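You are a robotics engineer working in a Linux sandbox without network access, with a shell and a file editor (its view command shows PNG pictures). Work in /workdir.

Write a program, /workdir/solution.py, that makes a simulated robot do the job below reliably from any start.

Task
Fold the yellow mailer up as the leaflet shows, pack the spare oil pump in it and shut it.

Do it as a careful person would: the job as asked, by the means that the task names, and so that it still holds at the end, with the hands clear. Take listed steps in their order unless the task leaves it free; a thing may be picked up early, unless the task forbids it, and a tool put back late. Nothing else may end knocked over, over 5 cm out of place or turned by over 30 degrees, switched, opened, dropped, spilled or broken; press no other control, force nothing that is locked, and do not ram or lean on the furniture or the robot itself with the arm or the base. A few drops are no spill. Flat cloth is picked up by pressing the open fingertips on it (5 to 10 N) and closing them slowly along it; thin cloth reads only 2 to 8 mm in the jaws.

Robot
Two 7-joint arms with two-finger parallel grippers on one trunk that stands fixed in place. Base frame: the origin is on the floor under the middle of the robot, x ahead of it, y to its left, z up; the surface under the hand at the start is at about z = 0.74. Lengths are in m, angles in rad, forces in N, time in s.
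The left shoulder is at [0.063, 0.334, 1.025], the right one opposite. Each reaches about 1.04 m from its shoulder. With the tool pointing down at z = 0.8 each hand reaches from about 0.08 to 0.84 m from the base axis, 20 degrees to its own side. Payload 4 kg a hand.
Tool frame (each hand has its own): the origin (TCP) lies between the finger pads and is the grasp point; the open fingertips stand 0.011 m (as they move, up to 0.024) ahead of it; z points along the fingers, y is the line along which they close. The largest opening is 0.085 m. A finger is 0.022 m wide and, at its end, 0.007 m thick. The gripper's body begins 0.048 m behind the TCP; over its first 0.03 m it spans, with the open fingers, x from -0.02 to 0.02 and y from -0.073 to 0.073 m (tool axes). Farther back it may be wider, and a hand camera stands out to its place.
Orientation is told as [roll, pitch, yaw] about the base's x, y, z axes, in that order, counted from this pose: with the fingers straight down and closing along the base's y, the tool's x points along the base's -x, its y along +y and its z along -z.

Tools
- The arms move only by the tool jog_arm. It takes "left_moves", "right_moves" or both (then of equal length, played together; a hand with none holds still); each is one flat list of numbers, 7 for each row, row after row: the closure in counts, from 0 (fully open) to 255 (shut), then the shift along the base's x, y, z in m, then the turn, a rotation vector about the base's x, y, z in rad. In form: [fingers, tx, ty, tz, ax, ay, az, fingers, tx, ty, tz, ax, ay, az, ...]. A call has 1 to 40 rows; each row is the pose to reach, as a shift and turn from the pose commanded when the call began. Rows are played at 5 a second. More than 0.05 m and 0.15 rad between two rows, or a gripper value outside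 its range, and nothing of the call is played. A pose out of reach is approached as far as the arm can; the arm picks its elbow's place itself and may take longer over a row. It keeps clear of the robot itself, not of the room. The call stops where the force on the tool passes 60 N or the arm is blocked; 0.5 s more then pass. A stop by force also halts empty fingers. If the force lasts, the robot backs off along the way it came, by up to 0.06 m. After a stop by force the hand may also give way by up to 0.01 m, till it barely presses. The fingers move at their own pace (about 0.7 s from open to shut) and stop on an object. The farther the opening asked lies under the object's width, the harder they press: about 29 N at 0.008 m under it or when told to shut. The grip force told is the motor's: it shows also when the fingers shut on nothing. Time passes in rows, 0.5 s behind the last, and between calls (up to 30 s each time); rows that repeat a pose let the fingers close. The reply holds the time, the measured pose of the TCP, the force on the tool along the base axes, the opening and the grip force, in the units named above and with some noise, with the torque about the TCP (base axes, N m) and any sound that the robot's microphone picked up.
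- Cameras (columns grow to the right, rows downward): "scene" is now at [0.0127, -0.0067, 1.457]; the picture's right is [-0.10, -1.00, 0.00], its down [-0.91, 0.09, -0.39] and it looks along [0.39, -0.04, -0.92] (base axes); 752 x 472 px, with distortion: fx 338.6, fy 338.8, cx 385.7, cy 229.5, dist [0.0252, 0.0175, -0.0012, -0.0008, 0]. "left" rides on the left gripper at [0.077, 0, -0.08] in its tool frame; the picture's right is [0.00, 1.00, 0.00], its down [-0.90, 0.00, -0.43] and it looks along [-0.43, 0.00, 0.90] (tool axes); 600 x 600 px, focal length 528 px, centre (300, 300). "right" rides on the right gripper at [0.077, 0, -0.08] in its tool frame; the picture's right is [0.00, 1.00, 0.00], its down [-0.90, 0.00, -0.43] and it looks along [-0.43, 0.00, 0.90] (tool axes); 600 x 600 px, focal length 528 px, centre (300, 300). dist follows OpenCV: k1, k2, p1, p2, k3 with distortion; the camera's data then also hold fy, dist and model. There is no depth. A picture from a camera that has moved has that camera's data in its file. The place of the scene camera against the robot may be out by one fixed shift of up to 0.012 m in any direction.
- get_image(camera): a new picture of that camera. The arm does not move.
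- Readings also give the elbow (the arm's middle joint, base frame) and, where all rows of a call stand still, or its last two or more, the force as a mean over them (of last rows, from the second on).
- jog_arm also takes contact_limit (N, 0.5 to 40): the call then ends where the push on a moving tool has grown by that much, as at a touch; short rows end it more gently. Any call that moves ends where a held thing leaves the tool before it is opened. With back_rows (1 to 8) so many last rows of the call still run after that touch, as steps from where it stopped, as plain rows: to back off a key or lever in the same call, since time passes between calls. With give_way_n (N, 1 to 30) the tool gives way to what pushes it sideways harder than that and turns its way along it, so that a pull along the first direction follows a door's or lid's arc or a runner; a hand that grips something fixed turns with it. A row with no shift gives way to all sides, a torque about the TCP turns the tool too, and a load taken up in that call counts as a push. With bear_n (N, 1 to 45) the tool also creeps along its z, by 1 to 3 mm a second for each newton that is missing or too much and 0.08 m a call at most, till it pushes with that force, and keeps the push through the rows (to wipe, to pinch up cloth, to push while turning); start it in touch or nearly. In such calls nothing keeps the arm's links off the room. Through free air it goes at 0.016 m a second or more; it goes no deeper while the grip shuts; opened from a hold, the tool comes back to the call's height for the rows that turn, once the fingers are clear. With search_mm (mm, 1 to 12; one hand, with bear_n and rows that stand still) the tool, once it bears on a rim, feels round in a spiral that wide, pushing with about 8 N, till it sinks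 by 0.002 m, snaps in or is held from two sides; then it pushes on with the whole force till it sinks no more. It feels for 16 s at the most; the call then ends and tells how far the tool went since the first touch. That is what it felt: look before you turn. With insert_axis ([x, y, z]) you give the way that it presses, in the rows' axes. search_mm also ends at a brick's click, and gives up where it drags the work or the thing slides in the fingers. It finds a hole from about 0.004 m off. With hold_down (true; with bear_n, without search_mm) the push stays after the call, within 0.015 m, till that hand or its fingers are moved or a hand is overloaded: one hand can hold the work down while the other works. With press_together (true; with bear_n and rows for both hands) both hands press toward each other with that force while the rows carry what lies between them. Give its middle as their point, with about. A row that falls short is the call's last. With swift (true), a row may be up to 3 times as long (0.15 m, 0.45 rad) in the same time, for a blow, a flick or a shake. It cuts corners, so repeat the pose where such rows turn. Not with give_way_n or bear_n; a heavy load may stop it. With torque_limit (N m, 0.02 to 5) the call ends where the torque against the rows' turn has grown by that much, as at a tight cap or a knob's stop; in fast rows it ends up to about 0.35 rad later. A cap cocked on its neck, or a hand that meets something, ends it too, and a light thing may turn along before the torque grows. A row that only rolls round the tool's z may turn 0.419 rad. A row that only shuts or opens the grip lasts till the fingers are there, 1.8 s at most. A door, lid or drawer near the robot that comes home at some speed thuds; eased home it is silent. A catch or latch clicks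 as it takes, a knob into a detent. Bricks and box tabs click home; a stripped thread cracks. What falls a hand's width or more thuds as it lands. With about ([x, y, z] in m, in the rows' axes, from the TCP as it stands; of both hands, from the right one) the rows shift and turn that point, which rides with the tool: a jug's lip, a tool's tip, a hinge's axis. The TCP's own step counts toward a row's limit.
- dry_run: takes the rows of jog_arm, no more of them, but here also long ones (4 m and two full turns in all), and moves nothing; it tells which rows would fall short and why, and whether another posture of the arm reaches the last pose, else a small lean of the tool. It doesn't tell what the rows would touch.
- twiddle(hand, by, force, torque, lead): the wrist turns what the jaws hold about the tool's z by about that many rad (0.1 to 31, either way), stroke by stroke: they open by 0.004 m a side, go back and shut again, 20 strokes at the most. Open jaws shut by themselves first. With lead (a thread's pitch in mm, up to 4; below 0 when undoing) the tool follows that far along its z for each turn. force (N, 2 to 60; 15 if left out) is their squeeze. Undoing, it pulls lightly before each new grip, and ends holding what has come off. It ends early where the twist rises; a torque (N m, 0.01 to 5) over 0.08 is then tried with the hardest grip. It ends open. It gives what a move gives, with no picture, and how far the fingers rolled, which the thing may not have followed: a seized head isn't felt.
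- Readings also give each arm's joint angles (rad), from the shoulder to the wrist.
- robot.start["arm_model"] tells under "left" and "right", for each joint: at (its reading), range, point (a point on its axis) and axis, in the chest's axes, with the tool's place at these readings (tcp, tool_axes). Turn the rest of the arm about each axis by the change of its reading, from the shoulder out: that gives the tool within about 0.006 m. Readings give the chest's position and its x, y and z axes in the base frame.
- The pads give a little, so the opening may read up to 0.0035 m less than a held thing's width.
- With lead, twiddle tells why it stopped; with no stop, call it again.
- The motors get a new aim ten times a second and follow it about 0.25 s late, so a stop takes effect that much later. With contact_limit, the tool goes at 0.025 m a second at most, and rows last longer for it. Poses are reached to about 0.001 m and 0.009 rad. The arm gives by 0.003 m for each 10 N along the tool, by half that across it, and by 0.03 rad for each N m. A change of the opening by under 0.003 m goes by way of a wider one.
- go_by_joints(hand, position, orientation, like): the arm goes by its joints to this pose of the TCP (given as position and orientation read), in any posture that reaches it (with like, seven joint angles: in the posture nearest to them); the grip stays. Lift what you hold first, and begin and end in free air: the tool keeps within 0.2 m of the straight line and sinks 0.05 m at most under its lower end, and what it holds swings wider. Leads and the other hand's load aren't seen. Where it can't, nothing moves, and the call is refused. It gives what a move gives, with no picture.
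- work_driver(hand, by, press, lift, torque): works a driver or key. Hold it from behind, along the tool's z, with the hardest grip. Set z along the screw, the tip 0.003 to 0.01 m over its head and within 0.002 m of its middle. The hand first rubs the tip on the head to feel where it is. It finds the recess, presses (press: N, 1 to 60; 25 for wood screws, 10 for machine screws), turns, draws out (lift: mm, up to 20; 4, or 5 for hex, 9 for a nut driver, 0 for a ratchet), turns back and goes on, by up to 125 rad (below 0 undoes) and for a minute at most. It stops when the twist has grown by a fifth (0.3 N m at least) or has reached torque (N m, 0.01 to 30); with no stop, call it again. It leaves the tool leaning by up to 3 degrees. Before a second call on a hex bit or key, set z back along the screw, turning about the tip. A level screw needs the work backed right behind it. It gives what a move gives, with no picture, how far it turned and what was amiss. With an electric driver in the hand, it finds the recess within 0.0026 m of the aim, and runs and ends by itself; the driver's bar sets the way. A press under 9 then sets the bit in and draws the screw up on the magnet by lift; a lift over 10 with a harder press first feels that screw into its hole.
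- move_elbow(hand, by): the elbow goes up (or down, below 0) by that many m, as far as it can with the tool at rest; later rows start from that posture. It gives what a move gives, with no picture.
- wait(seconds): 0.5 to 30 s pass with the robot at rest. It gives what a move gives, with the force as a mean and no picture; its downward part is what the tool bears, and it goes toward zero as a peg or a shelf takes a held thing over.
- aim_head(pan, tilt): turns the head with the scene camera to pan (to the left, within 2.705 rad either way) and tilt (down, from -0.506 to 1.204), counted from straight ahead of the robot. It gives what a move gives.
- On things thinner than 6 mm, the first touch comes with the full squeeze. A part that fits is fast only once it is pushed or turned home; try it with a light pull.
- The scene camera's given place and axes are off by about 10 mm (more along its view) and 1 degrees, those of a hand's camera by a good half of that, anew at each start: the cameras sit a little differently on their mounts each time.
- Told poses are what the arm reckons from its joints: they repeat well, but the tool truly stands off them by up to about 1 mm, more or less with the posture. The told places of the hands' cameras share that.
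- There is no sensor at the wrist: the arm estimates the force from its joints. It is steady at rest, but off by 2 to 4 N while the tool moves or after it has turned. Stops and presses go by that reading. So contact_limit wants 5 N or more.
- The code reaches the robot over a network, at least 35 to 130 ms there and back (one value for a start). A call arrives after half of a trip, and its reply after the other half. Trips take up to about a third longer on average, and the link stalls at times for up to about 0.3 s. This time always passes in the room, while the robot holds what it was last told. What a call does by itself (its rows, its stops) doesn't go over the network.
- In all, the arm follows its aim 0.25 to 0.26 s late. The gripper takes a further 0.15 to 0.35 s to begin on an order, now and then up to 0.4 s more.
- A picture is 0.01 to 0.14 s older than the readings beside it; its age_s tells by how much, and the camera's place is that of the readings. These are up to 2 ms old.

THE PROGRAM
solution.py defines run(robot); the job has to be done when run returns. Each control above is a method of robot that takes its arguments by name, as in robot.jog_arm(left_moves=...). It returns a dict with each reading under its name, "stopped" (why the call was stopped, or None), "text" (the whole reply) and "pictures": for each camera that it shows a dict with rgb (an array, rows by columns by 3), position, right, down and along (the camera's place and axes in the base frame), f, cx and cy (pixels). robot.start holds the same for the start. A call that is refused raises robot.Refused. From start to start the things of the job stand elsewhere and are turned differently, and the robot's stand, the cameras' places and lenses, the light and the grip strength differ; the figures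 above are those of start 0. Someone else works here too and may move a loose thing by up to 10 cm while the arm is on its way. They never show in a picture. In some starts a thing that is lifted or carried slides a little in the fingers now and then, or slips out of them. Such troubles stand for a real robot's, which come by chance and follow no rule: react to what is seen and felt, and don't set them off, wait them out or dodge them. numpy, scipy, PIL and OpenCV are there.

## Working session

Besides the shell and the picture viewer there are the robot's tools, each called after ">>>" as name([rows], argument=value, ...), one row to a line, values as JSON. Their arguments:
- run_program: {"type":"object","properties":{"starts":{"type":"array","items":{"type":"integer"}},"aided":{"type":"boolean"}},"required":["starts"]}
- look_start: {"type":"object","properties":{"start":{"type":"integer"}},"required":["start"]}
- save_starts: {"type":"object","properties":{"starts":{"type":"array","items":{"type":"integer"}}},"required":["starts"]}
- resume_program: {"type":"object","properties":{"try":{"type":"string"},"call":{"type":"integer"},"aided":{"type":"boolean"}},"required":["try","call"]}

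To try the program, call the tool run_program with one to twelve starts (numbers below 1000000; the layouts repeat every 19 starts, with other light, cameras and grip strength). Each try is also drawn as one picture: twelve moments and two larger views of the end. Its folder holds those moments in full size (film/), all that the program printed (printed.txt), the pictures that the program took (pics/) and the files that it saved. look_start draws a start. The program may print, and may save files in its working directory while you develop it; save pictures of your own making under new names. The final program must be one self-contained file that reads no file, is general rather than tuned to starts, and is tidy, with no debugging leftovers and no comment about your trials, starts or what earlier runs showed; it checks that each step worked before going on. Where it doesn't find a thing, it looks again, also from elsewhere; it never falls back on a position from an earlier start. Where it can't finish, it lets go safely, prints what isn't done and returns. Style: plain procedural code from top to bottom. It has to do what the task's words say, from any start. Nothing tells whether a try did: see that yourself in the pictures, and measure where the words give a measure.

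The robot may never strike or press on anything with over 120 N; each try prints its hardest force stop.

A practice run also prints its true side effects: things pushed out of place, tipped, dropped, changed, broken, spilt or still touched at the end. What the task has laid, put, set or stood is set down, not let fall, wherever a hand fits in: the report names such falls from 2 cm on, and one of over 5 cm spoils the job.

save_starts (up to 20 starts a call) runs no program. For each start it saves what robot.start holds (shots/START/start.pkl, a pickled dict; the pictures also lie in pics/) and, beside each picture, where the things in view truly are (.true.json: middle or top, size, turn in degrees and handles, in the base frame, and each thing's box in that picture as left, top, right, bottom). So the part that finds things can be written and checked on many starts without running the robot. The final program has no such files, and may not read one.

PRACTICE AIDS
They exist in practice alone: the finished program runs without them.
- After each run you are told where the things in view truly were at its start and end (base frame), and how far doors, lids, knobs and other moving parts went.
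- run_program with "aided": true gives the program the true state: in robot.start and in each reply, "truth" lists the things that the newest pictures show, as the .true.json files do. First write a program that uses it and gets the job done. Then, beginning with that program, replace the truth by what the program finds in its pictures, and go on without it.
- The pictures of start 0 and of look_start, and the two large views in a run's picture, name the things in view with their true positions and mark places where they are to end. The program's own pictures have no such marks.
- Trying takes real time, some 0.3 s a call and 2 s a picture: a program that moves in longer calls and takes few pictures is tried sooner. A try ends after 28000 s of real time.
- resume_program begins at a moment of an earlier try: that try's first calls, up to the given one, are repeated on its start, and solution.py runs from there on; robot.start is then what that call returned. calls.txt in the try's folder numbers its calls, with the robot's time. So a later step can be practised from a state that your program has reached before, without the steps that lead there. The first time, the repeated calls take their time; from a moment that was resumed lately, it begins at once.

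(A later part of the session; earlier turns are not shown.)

```bash
cd /workdir && ls && cat mk.sh pr.sh && cat core.py
```

```text
__pycache__
bak
base.py
chk.py
core.py
dev.py
main.py
mk.sh
model.py
mont.py
pics
pr.sh
rect.py
runs
shots
sil.py
solution.py
start0
steps.py
t1.py
top.py
v
vision.py
vt.py
cat core.py steps.py dev.py main.py > solution.py; python3 -m py_compile solution.py
R=$(ls -d runs/* | tail -1); echo $R; grep -v '^$' $R/printed.txt | sed "$1"
import re

import numpy as np
import cv2
from types import SimpleNamespace
from scipy.ndimage import map_coordinates
from scipy.spatial import cKDTree
from scipy.spatial.transform import Rotation

HANDS = ('left', 'right')
DOWN = np.diag([-1.0, 1.0, -1.0])
SHOULDERS = {'left': (63, 334), 'right': (63, -334)}
POSTURE = [0.3, 0.5, 0.0, 1.5, 0.0, 1.1, 0.0]
S = SimpleNamespace()


class Failed(Exception):
    pass


def vec(*x):
    return np.array(x, float)


def rot(v):
    """Rotation matrix of a rotation vector in degrees."""
    return Rotation.from_rotvec(np.radians(v)).as_matrix()


def cos(a):
    return np.cos(np.radians(a))


def sin(a):
    return np.sin(np.radians(a))


def wrap(a):
    return (a + 180) % 360 - 180


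# ---------------------------------------------------------------- arms
# A pose is [x, y, z of the TCP, lean towards x, lean towards y, yaw, opening].

def axes(pose):
    return rot([-pose[4], pose[3], 0]) @ rot([0, 0, pose[5]]) @ DOWN


def tip_reach(gap):
    """How far the fingertips stand ahead of the TCP."""
    return np.sqrt(57.5 ** 2 - (gap / 2 - 5.5) ** 2) - 33.2


def counts(gap):
    return round(float(np.interp(gap, [0, 5.5, 8.4, 18.5, 35.3, 52.3, 68.4, 85.2], [255, 240, 230, 200, 150, 100, 50, 0])))


def measured(hand):
    turn = Rotation.from_euler('xyz', S.reply[hand + '_orientation']).as_matrix()
    up = turn[:, 2]
    lean = up[:2] / max(np.hypot(*up[:2]), 1e-9) * np.degrees(np.arccos(min(up[2], 1)))
    twist = rot([lean[1], -lean[0], 0]) @ turn
    yaw = np.degrees(np.arctan2(twist[1, 0], twist[0, 0]))
    near = S.pose[hand][5]
    place = 1000 * vec(*S.reply[hand + '_position']) - vec(0, 0, S.table)
    return vec(*place, *lean, near + wrap(yaw - near), 1000 * S.reply[hand + '_finger_gap'])


def at(tip, lean=(0, 0), yaw=0, gap=0, off=(0, 0, 0)):
    """Pose with the point `off` (tool axes, from between the fingertips) at `tip`; all in the mailer's frame."""
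    turn = rot([0, 0, S.frame[2]]) @ np.diag([1, S.mirror, 1])
    pose = vec(0, 0, 0, *(turn @ vec(*lean, 0))[:2], (S.frame[2] + S.mirror * yaw) % 360, gap)
    point = vec(off[0], S.mirror * off[1], off[2] + tip_reach(gap))
    pose[:3] = vec(*S.frame[:2], 0) + turn @ vec(*tip) - axes(pose) @ point
    return pose


def move(ways, step=25, turn=7, hold=0, carrying=False, **options):
    """Takes each hand of `ways` through its poses, the hands keeping pace with each other."""
    ways = {hand: np.atleast_2d(way) for hand, way in ways.items()}
    rows = {hand: [S.pose[hand]] for hand in ways}
    for k in range(max(map(len, ways.values()))):
        goals = {hand: way[min(k, len(way) - 1)] for hand, way in ways.items()}
        spans = [goals[hand] - rows[hand][-1] for hand in ways]
        n = max(max(np.linalg.norm(d[:3]) / step, np.linalg.norm(d[3:6]) / turn, 1) for d in spans)
        for hand in ways:
            rows[hand] += list(np.linspace(rows[hand][-1], goals[hand], int(np.ceil(n)) + 1)[1:])
    rows = {hand: r[1:] + r[-1:] * hold for hand, r in rows.items()}
    slips = 0
    while any(rows.values()):
        n = 40
        for hand, r in rows.items():
            far = [k for k, pose in enumerate(r[:n]) if np.linalg.norm(pose[3:6] - S.pose[hand][3:6]) > 165]
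            n = min([n] + far)
        call = {}
        for hand, r in rows.items():
            back = axes(S.pose[hand]).T
            call[hand + '_moves'] = [float(x) for pose in r[:n] for x in (
                counts(pose[6]), *(pose[:3] - S.pose[hand][:3]) / 1000,
                *Rotation.from_matrix(axes(pose) @ back).as_rotvec())]
        note(S.robot.jog_arm(**call, **options))
        stop = S.reply['stopped']
        for hand, r in rows.items():
            S.pose[hand] = vec(*measured(hand)[:6], S.pose[hand][6]) if stop else r[:n][-1]
        if stop:
            slips += 1
            if carrying or 'left the tool' not in stop or slips > 4:
                return False
            n = int(re.search(r'row (\d+)', stop)[1]) - 1
        rows = {hand: r[n:] for hand, r in rows.items()}
    return True


def go(ways, step=25, turn=7, **options):
    """A move that has to go through."""
    if not move(ways, step, turn, **options):
        raise Failed('a move was stopped: ' + S.reply['stopped'])


def swing(hand, pose):
    """To a pose in free air by the joints, ending with the elbow up and the wrist unwound."""
    turn = Rotation.from_matrix(axes(pose) @ DOWN).as_euler('xyz')
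    place = (pose[:3] + vec(0, 0, S.table)) / 1000
    try:
        note(S.robot.go_by_joints(hand=hand, position=place.tolist(), orientation=turn.tolist(), like=POSTURE))
    except S.robot.Refused:
        print('   REFUSED', hand, np.round(pose))  #D
        go({hand: [raised(S.pose[hand], 260), raised(pose, 260), pose]}, 40)
        return
    if S.reply['stopped']:
        S.pose[hand] = opened(measured(hand), S.pose[hand][6])
        raise Failed('a move was stopped: ' + S.reply['stopped'])
    S.pose[hand] = opened(pose, S.pose[hand][6])


def note(reply):
    """Keeps the newest readings; a row that fell short counts as a stop."""
    S.reply = {**S.reply, **reply}
    for key in reply:
        if 'out of reach' in key:
            S.reply['stopped'] = f'{key}: {reply[key]}'
    return reply


def wait(seconds):
    note(S.robot.wait(seconds=seconds))


def begin(robot):
    S.robot, S.reply, S.table, S.mirror, S.pose = robot, dict(robot.start), 740.0, 1, {}
    S.frame, S.angles, S.mounts = vec(450, 130, 0), dict.fromkeys(PANELS, 0.0), np.zeros(18)
    for hand in HANDS:
        wound = S.reply[hand + '_joint angles'][6] * (-1 if hand == 'left' else 1)
        S.pose[hand] = vec(0, 0, 0, 0, 0, 180 + np.degrees(wound), 0)
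        S.pose[hand] = measured(hand)


def raised(pose, z):
    """The pose lifted to at least z, and nearly upright."""
    return vec(*pose[:2], max(z, pose[2]), *pose[3:5] * min(1, 25 / max(np.hypot(*pose[3:5]), 1)), *pose[5:])


def drawn_back(pose, by):
    return pose - by * vec(*axes(pose)[:, 2], 0, 0, 0, 0)


def up(pose, by):
    return pose + vec(0, 0, by, 0, 0, 0, 0)


def opened(pose, gap):
    return vec(*pose[:6], gap)


def rest_pose(hand):
    return vec(430, 380 if hand == 'left' else -200, 290, 0, 0, 180, 0)


def against(point, normal, lean=(0, 0), yaw=0):
    """Pose whose shut fingertips just touch the plane through `point` that faces along `normal`."""
    pose = at(point, lean, yaw)
    out = rot([0, 0, S.frame[2]]) @ (vec(*normal) * [1, S.mirror, 1])
    x, y, z = -out @ axes(pose)
    bulge = max(8 * abs(x) + 6.5 * abs(y) + 3 * np.hypot(x, z) - 3 * z, 7.5 * abs(x) + 12.5 * abs(y) - 6 * z)
    return pose + bulge * vec(*out, 0, 0, 0, 0)


def on_card(u, v, lean=(0, 0), yaw=0):
    return against((u, v, 3), (0, 0, 1), lean, yaw)


def force(hand):
    return vec(*S.reply[hand + '_wrist_force'])
```

```bash
cd /workdir && cat vision.py
```

```text
# ---------------------------------------------------------------- the mailer's shape
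# Its frame has u from the middle of the base towards the lid, and v across. Each panel has its
# parent, a point and the direction of its crease, and its outline as it lies in the flat blank.

def both_halves(half):
    return half + [(u, -v) for u, v in half[::-1]]


EAR = [(59, 85), (59, 134), (63, 137.8), (94, 137.8), (108, 112), (109.5, 85)]
TAB = [(18, 203.5), (21.5, 206.5), (38.5, 206.5), (42, 203.5)]
WING = [(114.5, 77), (116, 85), (120, 93), (127, 101.5), (138, 110), (150, 117.5), (162, 123.5), (199, 123.5), (215, 77)]
PANELS = {
    'base': (None, (0, 0), (1, 0), both_halves([(-56.5, 88.5), (56.5, 88.5)])),
    'front': ('base', (-56.5, 0), (0, 1), both_halves([(-56.5, 85.5), (-111.3, 85.5)])),
    'back': ('base', (56.5, 0), (0, -1), both_halves([(56.5, 85.5), (111.5, 85.5)])),
    'lid': ('back', (111.5, 0), (0, -1), both_halves([(111.5, 78.2), (222, 78.2)])),
    'tuck': ('lid', (220.5, 0), (0, -1), both_halves([(220.5, 72.5), (250.5, 72.5), (258, 70.5), (264, 66), (268.7, 60), (270.5, 52.5)])),
}
for SIDE, SIGN in (('right', 1), ('left', -1)):
    for NAME, PARENT, CREASE, OUTLINE in (
            ('front ear', 'front', 85, [(-u, v) for u, v in EAR]),
            ('back ear', 'back', 85, EAR),
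            ('wing', 'lid', 77, WING),
            ('outer', 'base', 88.5, [(-58, 88.5), (58, 88.5), (58, 144.8), (-58, 144.8)]),
            ('top', f'{SIDE} outer', 143.7, [(-54, 143.7), (54, 143.7), (54, 150), (-54, 150)]),
            ('inner', f'{SIDE} top', 150, [(-54, 150), (54, 150), (51, 203.5), (-51, 203.5)]),
            ('front tab', f'{SIDE} inner', 203.5, [(-u, v) for u, v in TAB]),
            ('back tab', f'{SIDE} inner', 203.5, TAB)):
        PANELS[f'{SIDE} {NAME}'] = PARENT, (0, SIGN * CREASE), (SIGN, 0), [(u, SIGN * v) for u, v in OUTLINE]


def edge_samples():
    """Rows of panel number, point and direction along all edges of both faces of every panel."""
    rows = []
    for k, panel in enumerate(PANELS.values()):
        corners = vec(*panel[3])
        for a, b in zip(corners, np.roll(corners, -1, 0)):
            length = np.linalg.norm(b - a)
            for p in np.linspace(a, b, int(length / 3) + 2):
                rows += [(k, *p, face, *(b - a) / length, 0) for face in (-1.5, 1.5)]
    return vec(*rows)


SAMPLES = edge_samples()
OWNER = SAMPLES[:, 0].astype(int)
CAMERAS = ('scene', 'left', 'right')
ANGLES, MOUNTS = slice(4, 4 + len(PANELS)), slice(4 + len(PANELS), None)


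def numbers():
    """The mailer's place, height and fold angles and the cameras' mounting errors, in one row."""
    return vec(*S.frame, 0, *S.angles.values(), *S.mounts)


def shape(state):
    """The edge samples and their directions in the base frame."""
    placed = {None: (rot([0, 0, state[2]]), vec(state[0], state[1], 1.5 + state[3]))}
    turns = rot(state[ANGLES, None] * vec(*[(*panel[2], 0) for panel in PANELS.values()]))
    for (name, (parent, crease, _, _)), turn in zip(PANELS.items(), turns):
        before, origin = placed[parent]
        placed[name] = before @ turn, origin + before @ (np.eye(3) - turn) @ vec(*crease, 0)
    turns, origins = (vec(*[placed[name][k] for name in PANELS])[OWNER] for k in (0, 1))
    return origins + np.einsum('nij,nj->ni', turns, SAMPLES[:, 1:4]), np.einsum('nij,nj->ni', turns, SAMPLES[:, 4:])


# ---------------------------------------------------------------- pictures

MAP_CORNER, MAP_SIZE, MAP_STEP = vec(950, 750), (700, 420), 2.0


def read_picture(camera, picture):
    """A pinhole view with its colours sorted; the scene picture becomes a map of the table."""
    view = SimpleNamespace(camera=camera, position=1000 * vec(*picture['position']), f=picture['f'],
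                           axes=vec(picture['right'], picture['down'], picture['along']),
                           centre=vec(picture['cx'], picture['cy']) - 0.5)
    rgb = np.asarray(picture['rgb'], np.float32)
    if camera == 'scene':
        lens = vec([view.f, 0, view.centre[0]], [0, picture.get('fy', view.f), view.centre[1]], [0, 0, 1])
        view.f = (view.position[2] - S.table) / MAP_STEP
        view.centre = (MAP_CORNER - view.position[:2])[::-1] / MAP_STEP
        above = vec([view.f, 0, view.centre[0]], [0, view.f, view.centre[1]], [0, 0, 1])
        told, view.axes = view.axes, vec([0, -1, 0], [-1, 0, 0], [0, 0, -1])
        grid = cv2.initUndistortRectifyMap(lens, vec(*picture.get('dist', [0] * 5)), view.axes @ told.T, above, MAP_SIZE, cv2.CV_32FC1)
        rgb = cv2.remap(rgb, *grid, cv2.INTER_CUBIC).clip(0)
    red, green, blue = cv2.split(cv2.GaussianBlur(rgb, (0, 0), 0.8))
    bluish = (blue > 1.15 * red + 5) & (blue > 50)
    if bluish.mean() > 0.02:
        blue = blue * 1.5 / np.median(blue[bluish] / (red[bluish] + 1))
    warmth = (red - blue) / (red + blue + 10)
    view.table = (warmth < -0.09) & (blue > 35)
    view.red = (warmth > 0.25) & (green < 0.5 * red)
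    view.card = (warmth > 0.36) & (green > 0.6 * red)
    view.grey = (abs(warmth) < 0.25) & ~view.table & (red > 70)
    view.edge, view.normal = card_outline(view, blue - 0.35 * red, (warmth > 0.17) & (green > 0.55 * red))
    return view


def card_outline(view, tone, warm):
    """Where card borders on the table, to a fraction of a pixel, and the directions towards the table."""
    gx, gy = cv2.Sobel(tone, cv2.CV_32F, 1, 0), cv2.Sobel(tone, cv2.CV_32F, 0, 1)
    slope = np.hypot(gx, gy)
    rows, columns = np.nonzero(cv2.Canny(gx.astype(np.int16), gy.astype(np.int16), 25, 50, L2gradient=True))
    points = np.c_[columns, rows].astype(float)
    normal = np.c_[gx[rows, columns], gy[rows, columns]] / slope[rows, columns, None]
    before, here, after = (sample(slope, points + k * normal) for k in (-1, 0, 1))
    points += normal * np.clip((after - before) / np.maximum(4 * here - 2 * (before + after), 1), -1, 1)[:, None]
    card_near = np.max([sample(view.card, points - k * normal) for k in ((3, 5) if view.camera == 'scene' else (3, 6, 10, 14))], 0)
    keep = (sample(view.table, points + 3 * normal) > 0.5) & (sample(warm, points - 2.5 * normal) > 0.5) & (card_near > 0.5)
    return points[keep], normal[keep]


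def sample(image, pixels):
    return map_coordinates(image.astype(np.float32), pixels.T[::-1], order=1)


def mount(view, state):
    error = state[MOUNTS].reshape(3, 6)[CAMERAS.index(view.camera)]
    return view.position - vec(0, 0, S.table) + error[:3] @ view.axes, rot(error[3:]) @ view.axes


def project(view, points, state):
    """The pixels of points in the base frame, and the millimetres that a pixel spans there."""
    position, turn = mount(view, state)
    local = (points - position) @ turn.T
    scale = np.maximum(local[:, 2], 1) / view.f
    return view.centre + local[:, :2] / scale[:, None], scale


def on_level(view, pixels, z):
    position, turn = mount(view, numbers())
    rays = np.c_[pixels - view.centre, np.full(len(pixels), view.f)] @ turn
    return (position + rays * (z - position[2]) / rays[:, 2:])[:, :2]


def silhouette(view, state, zoom=1):
    pixels, scale = project(view, shape(state)[0], state)
    mask = np.zeros(np.multiply(view.card.shape, zoom), np.uint8)
    for k in range(len(PANELS)):
        corners = pixels[(OWNER == k) & (scale > 0.04)]
        if len(corners) > 2:
            cv2.fillConvexPoly(mask, cv2.convexHull(np.int32(8 * (zoom * (corners + 0.5) - 0.5))), 1, shift=3)
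    return mask


def match(view, state, reach):
    """Pairs the outline seen with the model's: sample numbers, pixels seen, normals and distances in mm."""
    points, along = shape(state)
    pixels, scale = project(view, points, state)
    normal = (project(view, points + along, state)[0] - pixels)[:, ::-1] * [1, -1]
    normal /= np.linalg.norm(normal, axis=1, keepdims=True) + 1e-9
    mask = silhouette(view, state, 3)
    ahead, behind = (sample(mask, 3 * (pixels + 0.5 + k * normal) - 0.5) > 0.5 for k in (0.7, -0.7))
    index = np.nonzero((ahead != behind) & (scale > 0.04))[0]
    if not len(index) or not len(view.edge):
        return index[:0], view.edge[:0], view.edge[:0], scale[:0]
    normal[ahead] *= -1
    pull = 4 * reach / np.median(scale[index])
    _, nearest = cKDTree(np.c_[pixels[index], pull * normal[index]]).query(np.c_[view.edge, pull * view.normal])
    index = index[nearest]
    offset = (view.edge - pixels[index]) * scale[index, None]
    across = (offset * normal[index]).sum(1)
    aside = np.sqrt(np.maximum((offset ** 2).sum(1) - across ** 2, 0))
    facing = (view.normal * normal[index]).sum(1) > 0.8
    return index, view.edge, normal[index], np.hypot(across, np.maximum(aside - 2, 0)) + reach * 3 * ~facing


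def fit(views, spread, reaches=(12, 8, 5, 3, 2, 1.5, 1.5)):
    """Adjusts the state until the model's outline lies on the one seen; `spread` is how unsure each number is."""
    prior = numbers()
    state, free = prior.copy(), np.nonzero(spread)[0]
    for reach in reaches:
        pairs, weights = [], []
        for view in views:
            coarse = 1.5 if view.camera == 'scene' else 1
            index, seen, normal, distance = match(view, state, reach * coarse)
            near = distance < reach * coarse
            scale = project(view, shape(state)[0][index[near]], state)[1]
            pairs.append((view, index[near], seen[near], normal[near] * scale[:, None]))
            weights.append((1 - (distance[near] / reach / coarse) ** 2) * np.sqrt(scale / 20) / np.hypot(0.3, 0.3 * scale))

        def misfit(trial):
            points = shape(trial)[0]
            gaps = [((seen - project(view, points[index], trial)[0]) * normal).sum(1) for view, index, seen, normal in pairs]
            return np.r_[np.concatenate(gaps) * np.concatenate(weights), (trial - prior)[free] / spread[free]]
        now = misfit(state)
        slopes = vec(*[(misfit(state + 0.01 * np.eye(len(state))[k]) - now) / 0.01 for k in free]).T
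        state[free] -= np.linalg.lstsq(slopes, now, rcond=None)[0]
    S.frame, S.table, S.mounts = vec(*state[:2], state[2] % 360), S.table + state[3], state[MOUNTS]
    S.angles = dict(zip(PANELS, state[ANGLES]))
    S.doubt = np.sqrt(np.diag(np.linalg.inv(slopes.T @ slopes)))[:3]
    return fit_quality(views)


def fit_quality(views):
    """The share of the outline seen around the mailer that the model explains."""
    state, explained, seen = numbers(), 0, 1
    for view in views:
        index, _, _, distance = match(view, state, 3)
        scale = project(view, shape(state)[0][index], state)[1]
        explained += scale[distance < 2 + scale].sum()
        seen += scale[distance < 70].sum()
    return explained / seen


def search(view):
    """Tries the mailer's silhouette at all places and headings on the map of the table."""
    evidence = cv2.resize(view.card.astype(np.float32) - view.table, None, fx=0.5, fy=0.5, interpolation=cv2.INTER_AREA)
    evidence = cv2.copyMakeBorder(evidence, 80, 80, 80, 80, cv2.BORDER_CONSTANT)
    state, best = numbers(), -np.inf
    middle = on_level(view, vec(MAP_SIZE) / 2, 0)[0]
    for heading in range(0, 360, 4):
        state[:3] = *middle, heading
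        mask = silhouette(view, state)[MAP_SIZE[1] // 2 - 160:, MAP_SIZE[0] // 2 - 160:][:320, :320]
        pattern = (1.5 * mask - 0.5 * cv2.dilate(mask, np.ones((19, 19)))).astype(np.float32)
        _, score, _, pixel = cv2.minMaxLoc(cv2.matchTemplate(evidence, pattern[::2, ::2], cv2.TM_CCORR))
        if score > best:
            best, S.frame = score, vec(*on_level(view, 2 * vec(pixel), 0)[0], heading)


def spread(place=6, folds=3, mounts=()):
    errors = [[12, 12, 12, 1, 1, 1] if camera in mounts else [0] * 6 for camera in CAMERAS]
    angles = [folds if abs(angle) > 1 else 0 for angle in S.angles.values()]
    return vec(place, place, place / 2, 2 if len(mounts) > 1 else 0, *angles, *np.ravel(errors))


def look(*cameras):
    return [read_picture(camera, S.robot.get_image(camera=camera)['pictures'][camera]) for camera in cameras]


def locate(*hands):
    """Brings the mailer's frame up to date from the scene camera and the cameras of these hands."""
    views = look('scene', *hands)
    before = S.frame, S.angles
    if fit(views, spread()) < 0.6 or np.hypot(*(S.frame - before[0])[:2]) > 12:
        S.angles = before[1]
        search(views[0])
        if fit(views, spread()) < 0.6:
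            S.frame, S.angles = before
            raise Failed('the mailer is not to be seen clearly')
    return views


def measure_folds(view, choices):
    """Sets these creases, in turn, to those of their possible angles that agree best with the picture."""
    evidence = view.card.astype(int) - view.table
    for name, angles in 2 * list(choices.items()):
        def agreement(angle):
            state = numbers()
            state[ANGLES][list(PANELS).index(name)] = angle
            return (silhouette(view, state) * evidence).sum() - 0.5 * abs(angle - S.angles[name])
        S.angles = {**S.angles, name: max([S.angles[name], *angles], key=agreement)}


def see_pump(view):
    """The middle of the pump and the heading of its brass end, found by its red motor; None if it is not in view."""
    count, labels = cv2.connectedComponents(cv2.dilate(view.red.astype(np.uint8), np.ones((7, 7))))
    for label in 1 + np.argsort(-np.bincount(labels[view.red], minlength=count)[1:])[:5]:
        points = on_level(view, np.argwhere((labels == label) & view.red)[:, ::-1], 24)
        middle, size, heading = cv2.minAreaRect(points.astype(np.float32))
        if 34 < max(size) < 70 and 20 < min(size) < 45 and 150 < middle[0] < 850 and abs(middle[1]) < 550:
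            heading += 90 * (size[1] > size[0])
            beyond = vec(*[(a, b, 0) for a in range(30, 62, 2) for b in range(-10, 11, 2)])

            def head(way):
                pixels = project(view, vec(*middle, 28) + beyond @ rot([0, 0, -way]), numbers())[0]
                return sample(view.grey, pixels).sum() - sample(view.table, pixels).sum()
            heading = max(heading, heading + 180, key=head)
            return vec(middle[0] + 22 * cos(heading), middle[1] + 22 * sin(heading), heading)
    return None
```

```bash
cd /workdir && sed -n 1,330p steps.py
```

```text
# ---------------------------------------------------------------- moves that many steps share

def other(hand):
    return HANDS[1 - HANDS.index(hand)]


def work_with(hand):
    """Lets v point towards this hand's side of the mailer, and returns the other hand."""
    S.mirror = 1 if hand == 'right' else -1
    return other(hand)


def expect(angles):
    S.angles = {**S.angles, **angles}


def home():
    """Both hands up and out of the scene camera's way, with shut fingers."""
    away = [hand for hand in HANDS if np.abs(S.pose[hand] - rest_pose(hand)).max() > 1]
    if away:
        go({hand: [raised(S.pose[hand], 260), opened(raised(S.pose[hand], 260), 0)] for hand in away}, 40)
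    for hand in away:
        swing(hand, rest_pose(hand))


def arrive(hand, hover):
    """Swings a hand to its pose over the mailer and makes sure that the mailer has stayed where it was."""
    before = S.frame
    swing(hand, hover)
    locate(hand)
    if np.hypot(*(S.frame - before)[:2]) > 20 or abs(wrap(S.frame[2] - before[2])) > 10:
        raise Failed('the mailer has moved')


def press(touches, newtons):
    """Presses fingertips down at poses where they just touch."""
    go({hand: [up(pose, 30), up(pose, 6)] for hand, pose in touches.items()}, hold=2)
    free = {hand: force(hand)[2] for hand in touches}
    depth = {hand: newtons / 2.0 for hand in touches}
    for _ in range(3):
        go({hand: up(touches[hand], -depth[hand]) for hand in touches}, 5, hold=2)
        missing = {hand: newtons - force(hand)[2] + free[hand] for hand in touches}
        if max(map(abs, missing.values())) < 3:
            return
        depth = {hand: depth[hand] + np.clip(missing[hand] / 1.6, -6, 6) for hand in touches}


def hold_down(hand, spot, newtons, height=90):
    """Holds the card to the table with shut fingertips; `spot` is u, v, lean and yaw."""
    arrive(hand, up(on_card(*spot), height))
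    press({hand: on_card(*spot)}, newtons)


def let_go(*hands):
    goals = {hand: vec(*up(measured(hand), 25)[:3], *S.pose[hand][3:]) for hand in hands}
    move(goals, 8) or go(goals, 8)


def withdraw():
    """Lets go of whatever is held or pressed and backs both hands out along their fingers."""
    for hand in HANDS:
        now = measured(hand)
        if now[2] < 250:
            loose = opened(now, now[6] + 20 * (now[6] - S.pose[hand][6] > 2))
            for pose in (loose, drawn_back(loose, 15), drawn_back(loose, 80)):
                move({hand: pose}, 12, hold=1)


def flap_pose(hinge, outward, d, z, lean, yaw, gap):
    """Pose whose outer pad ends d beyond a crease and z over the table, leaning outward."""
    e = vec(cos(outward), sin(outward))
    side = np.sign(e @ vec(-sin(yaw), cos(yaw)))
    return at((*(vec(*hinge) + d * e), z), lean * e, yaw, gap, (0, side * gap / 2, 0))


def flick_up(hand, hinge, outward, length, yaw):
    """Raises a flat flap by pushing on its edge while the other hand holds the blank down."""
    def pad(d, z):
        return flap_pose(hinge, outward, d, z, 6, yaw, 52)
    holder = other(hand)
    go({hand: [pad(length + 6, 80), pad(length + 6, 50)]}, 40, hold=1)
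    locate(hand)
    go({hand: [pad(length + 6, 10), pad(length + 6, 5), pad(length + 6, -0.5)]})
    held = S.pose[holder]
    brace = held + 5 * vec(cos(S.frame[2] + S.mirror * outward), sin(S.frame[2] + S.mirror * outward), 0, 0, 0, 0, 0)
    way = [pad(length - push, 0) for push in (0, 5, 9, 11)]
    way += [pad((length - 11) * cos(a), (length - 3) * sin(a)) for a in (4, 9, 15, 22, 29, 36, 43, 50)]
    go({holder: brace, hand: way}, 30)
    log('flick')  #D
    go({holder: held, hand: [pad(length - 11, 0.7 * length), pad(length + 12, 0.65 * length)]}, 5)
    log('rest')  #D


def under_flap(hinge, outward, length, yaw, angle, depth=12, gap=52):
    """Pose whose outer pad carries a flap at this angle, reaching `depth` past its edge."""
    slope = max(angle, 65)
    d = length * cos(angle) + 1.5 * sin(angle) - depth * cos(slope)
    z = 1.5 + length * sin(angle) - 1.5 * cos(angle) - depth * sin(slope)
    return flap_pose(hinge, outward, d, z, 25, yaw, gap)


# ---------------------------------------------------------------- finding things and making room

def overlook(hand, out, z, lean, camera_inside=False):
    """A look at the mailer from the hand's own side, with the hand `out` beside its middle."""
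    side = 1 if hand == 'left' else -1
    middle = shape(numbers())[0].mean(0)
    yaw = 180 + 90 * side * (-1 if camera_inside else 1)
    swing(hand, vec(middle[0], middle[1] + side * out, z, 0, side * lean, yaw, 0))
    return look(hand)


def find_blank():
    """Finds the blank with the head, and sets the head's camera right by the closer view of a hand."""
    home()
    for pan, tilt in ((0.15, 1.05), (0.4, 0.95), (-0.15, 0.95)):
        note(S.robot.aim_head(pan=pan, tilt=tilt))
        S.mounts = np.zeros(18)
        views = look('scene')
        search(views[0])
        if fit(views, spread(10, mounts=['scene'])) < 0.6:
            continue
        closer = overlook('left' if S.frame[1] > 20 else 'right', 100, 290, 0)
        fit(closer, spread(30), (60, 40, 25, 15, 8, 5))
        home()
        if fit(closer + views, spread(10, mounts=['scene']), (50, 30, 15, 8, 5, 3, 3)) > 0.5:
            return
    raise Failed('the blank is not to be found')


def calibrate():
    """Works out how the three cameras sit on their mounts from looks at the flat blank."""
    views = []
    for hand in HANDS:
        views += overlook(hand, 100, 280, 0) + overlook(hand, 45, 280, 25, True) + overlook(hand, 230, 150, 25)
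        home()
    views += look('scene')
    return fit(views, spread(15, mounts=CAMERAS), (25, 15, 8, 5, 3, 2, 1.5, 1.5, 1.5)) > 0.7


def choose_spot():
    """Picks the place to work at, between the table's near edge and what stands behind the blank."""
    view = locate()[0]
    rows, columns = np.indices(view.table.shape)
    x, y = on_level(view, np.c_[columns.ravel(), rows.ravel()], 0).T.reshape(2, *rows.shape)
    own = cv2.dilate(silhouette(view, numbers()), np.ones((11, 11))) | cv2.dilate(np.uint8(view.red), np.ones((75, 75)))
    blocked = cv2.morphologyEx(np.uint8(~view.table & (own == 0)), cv2.MORPH_OPEN, np.ones((5, 5))) > 0
    band = blocked & (y > -130) & (y < 430)
    near_edge = x[band & (x < S.frame[0])].max(initial=200)
    S.behind = x[band & (x > S.frame[0])].min(initial=900)
    S.spot = vec(min(max(450, near_edge + 110), S.behind - 230), 130)
    S.right_end = y[blocked & (abs(x - S.spot[0]) < 70) & (y < -130)].max(initial=-600)
    print('room', near_edge, S.behind, S.right_end, S.spot)  #D


def slide_path(heading, turn):
    """The frames that the blank passes on its way to the spot while it turns by so much."""
    pivot = vec(20, 0, 0)
    start = vec(*S.frame[:2], 0) + rot([0, 0, S.frame[2]]) @ pivot
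    goal = vec(*S.spot, 0) + rot([0, 0, heading]) @ pivot
    for f in np.linspace(0, 1, 16):
        outline = (SAMPLES[:, 1:4] - pivot) @ rot([0, 0, -S.frame[2] - f * turn])
        centre = start + min(1, 3 * f) * (goal - start)
        if f:
            centre[0] = min(centre[0], S.behind - 20 - outline[:, 0].max())
        yield centre, outline + centre


def find_pump():
    """Where the pump lies, as the head sees it or else as the right hand does from a few places."""
    pump = see_pump(look('scene')[0])
    for y in (-150, 50, -330):
        if pump is None:
            swing('right', vec(S.spot[0] + 50, y, 300, 0, 0, 180, 0))
            pump = see_pump(look('right')[0])
    if pump is None:
        raise Failed('the pump is not to be found')
    return pump


def pump_grip(place, yaw, z=9):
    """The hand across a pump at this place, leaning a little so as to clear the lid."""
    mailer, S.frame = S.frame, place - vec(0, 0, 90)
    pose = at((0, 0, z), (-5, 0), yaw, 34)
    S.frame = mailer
    return pose


def take_pump(heading):
    """Grips the pump so that it can be put down along this heading; returns the yaw of the grip."""
    S.mirror = 1
    pump = find_pump()
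    for _ in range(5):
        pump[2] = heading + (pump[2] - heading + 90) % 180 - 90
        yaw = min((90, 270), key=lambda yaw: abs(wrap(pump[2] + yaw - 270)) + abs(wrap(heading + yaw - 270)))
        swing('right', up(pump_grip(pump, yaw), 110))
        seen = see_pump(look('right')[0])
        print('pump', np.round(pump), seen if seen is None else np.round(seen), true_pump())  #D
        if seen is None:
            home()
            pump = find_pump()
            continue
        turn = (seen[2] - pump[2] + 90) % 180 - 90
        if np.hypot(*(seen - pump)[:2]) < 30 and abs(turn) < 15:
            grip = pump_grip(vec(*seen[:2], pump[2] + turn), yaw)
            go({'right': [opened(drawn_back(grip, 90), 70), opened(drawn_back(grip, 55), 70), opened(grip, 70)]}, 15)
            go({'right': opened(grip, 20)}, hold=3)
            if not holds_pump():
                raise Failed('the fingers missed the pump')
            return yaw
        pump = seen
    raise Failed('the pump does not stay in one place')


def holds_pump():
    return 26 < measured('right')[6] < 42


def carry_pump(way):
    if not move({'right': [opened(pose, 20) for pose in way]}, 20, 5, carrying=True) or not holds_pump():
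        raise Failed('the pump slipped out of the fingers')


def set_pump_down(pose, gap):
    """Lowers the pump until the surface takes it, lets go and draws the hand out."""
    move({'right': opened(drawn_back(pose, -5), 20)}, 4, carrying=True, contact_limit=7)
    log('down'); print(np.round(measured('right') - pose, 1), S.reply['stopped'])  #D
    loose = opened(drawn_back(measured('right'), 1), gap)
    go({'right': loose}, hold=3)
    go({'right': drawn_back(loose, 200)})


def pump_in_the_way():
    """How far to the right the pump must lie, if it does not yet, for the blank and the hands to pass."""
    swept = [outline[:, 1].min() for _, outline in slide_path(FLAT_HEADING, wrap(FLAT_HEADING - S.frame[2]))]
    limit = min(S.spot[1] - 275, min(swept) - 15)
    pump = find_pump()
    return limit if pump[1] + 55 * abs(sin(pump[2])) + 17 * abs(cos(pump[2])) > limit else None


def park_pump():
    limit = pump_in_the_way()
    if limit is not None:
        yaw = take_pump(0)
        put = pump_grip(vec(S.spot[0], max(limit - 45, S.right_end + 45), 0), yaw)
        carry_pump([up(S.pose['right'], 25), up(put, 25), up(put, 18)])
        set_pump_down(put, 60)


def slide_blank():
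    """Slides and turns the blank under one fingertip of each hand."""
    left = wrap(FLAT_HEADING - S.frame[2])
    stroke = np.clip(1.2 * left + 3 * np.sign(left), -90, 90)
    ways = {hand: [] for hand in HANDS}
    mailer = S.frame
    for k, (centre, _) in enumerate(list(slide_path(FLAT_HEADING, stroke / 1.2))):
        for hand, side in zip(HANDS, (1, -1)):
            S.frame = vec(*(centre + rot([0, 0, stroke * (k / 15 - 0.5)]) @ vec(0, 95 * side, 0))[:2], 0)
            inward = SHOULDERS[hand] - S.frame[:2]
            lean = inward / np.hypot(*inward) * np.clip((np.hypot(*inward) - 480) / 9, -5, 25) + vec(0, 8 * side)
            ways[hand].append(on_card(0, 0, lean, 180 + stroke * (k / 15 - 0.5)))
    S.frame = mailer
    for hand in HANDS:
        swing(hand, up(ways[hand][0], 100))
    view = look('scene')[0]
    if (silhouette(view, numbers()) & view.table).sum() > 0.12 * silhouette(view, numbers()).sum():
        raise Failed('the blank has moved')
    press({hand: way[0] for hand, way in ways.items()}, 12)
    go({hand: way + S.pose[hand] - way[0] for hand, way in ways.items()}, 8, 4, hold=1)
    let_go(*HANDS)


def turn_box(heading):
    """Takes the mailer by its front wall and slides it to the spot."""
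    def grip(gap):
        return at((-57.5, -28, 28), (-3, 0), 90, gap)
    S.mirror = 1
    arrive('right', up(grip(0), 120))
    go({'right': [up(grip(45), 60), grip(45)]}, 15)
    go({'right': grip(0)}, hold=3)
    if not 1.5 < measured('right')[6] < 6:
        raise Failed('the fingers missed the front wall')
    way = []
    for S.frame in np.linspace(S.frame, (*S.spot, S.frame[2] + wrap(heading - S.frame[2])), 21):
        way.append(grip(0))
    go({'right': way}, 10, 4, hold=1)
    go({'right': grip(45)}, hold=2)
    go({'right': up(grip(45), 80)})


def at_spot(heading, within=20):
    return np.hypot(*(S.frame[:2] - S.spot)) < within and abs(wrap(S.frame[2] - heading)) < within / 3


# ---------------------------------------------------------------- front and back wall

def fold_front_wall():
    S.mirror = 1
    crease = (-56.5, -30), 180
    hold_down('left', (25, -30, (28, 0), 90), 28)
    swing('right', flap_pose(*crease, 61, 90, 6, 90, 52))
    flick_up('right', *crease, 54.8, 90)
    crease = (-56.5, 35), 180
    go({'right': [flap_pose(*crease, 67, 30, 25, 90, 52), flap_pose(*crease, 60, 3.5, 25, 90, 52)]}, 10)
    go({'right': [under_flap(*crease, 54.8, 90, a) for a in np.arange(17, 158, 5)]})
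    log('157')  #D
    wait(9)
    go({'right': [under_flap(*crease, 54.8, 90, a) for a in np.arange(150, 74, -5)]})
    go({'right': drawn_back(S.pose['right'], 50)})
    let_go('left')
    expect({'front': 86})


def raise_back_wall():
    """Lifts the tuck flap, grips it and pulls lid and back wall up by it, keeping them taut."""
    def grip(chord, radius):
        along = 65 + 0.36 * chord
        tip = vec(56.5, -30, 1.5) + radius * vec(cos(chord), 0, sin(chord)) + 28 * vec(cos(along), 0, sin(along))
        return at(tip, (90 - along, 0), 90)
    S.mirror = 1
    crease = (220.5, -30), 0
    hold_down('right', (160, -30, (-30, -15), 0), 28, 120)
    swing('left', flap_pose(*crease, 56, 90, 6, 90, 52))
    flick_up('left', *crease, 50, 90)
    go({'left': [flap_pose(*crease, 62, 30, 25, 90, 52), flap_pose(*crease, 55, 3.5, 25, 90, 52)]}, 10)
    go({'left': [under_flap(*crease, 50, 90, *x) for x in np.linspace((15, 11, 52), (65, 22, 14), 11)]}, 3)
    go({'left': grip(0, 164)}, 2, hold=4)
    log('grip')  #D
```

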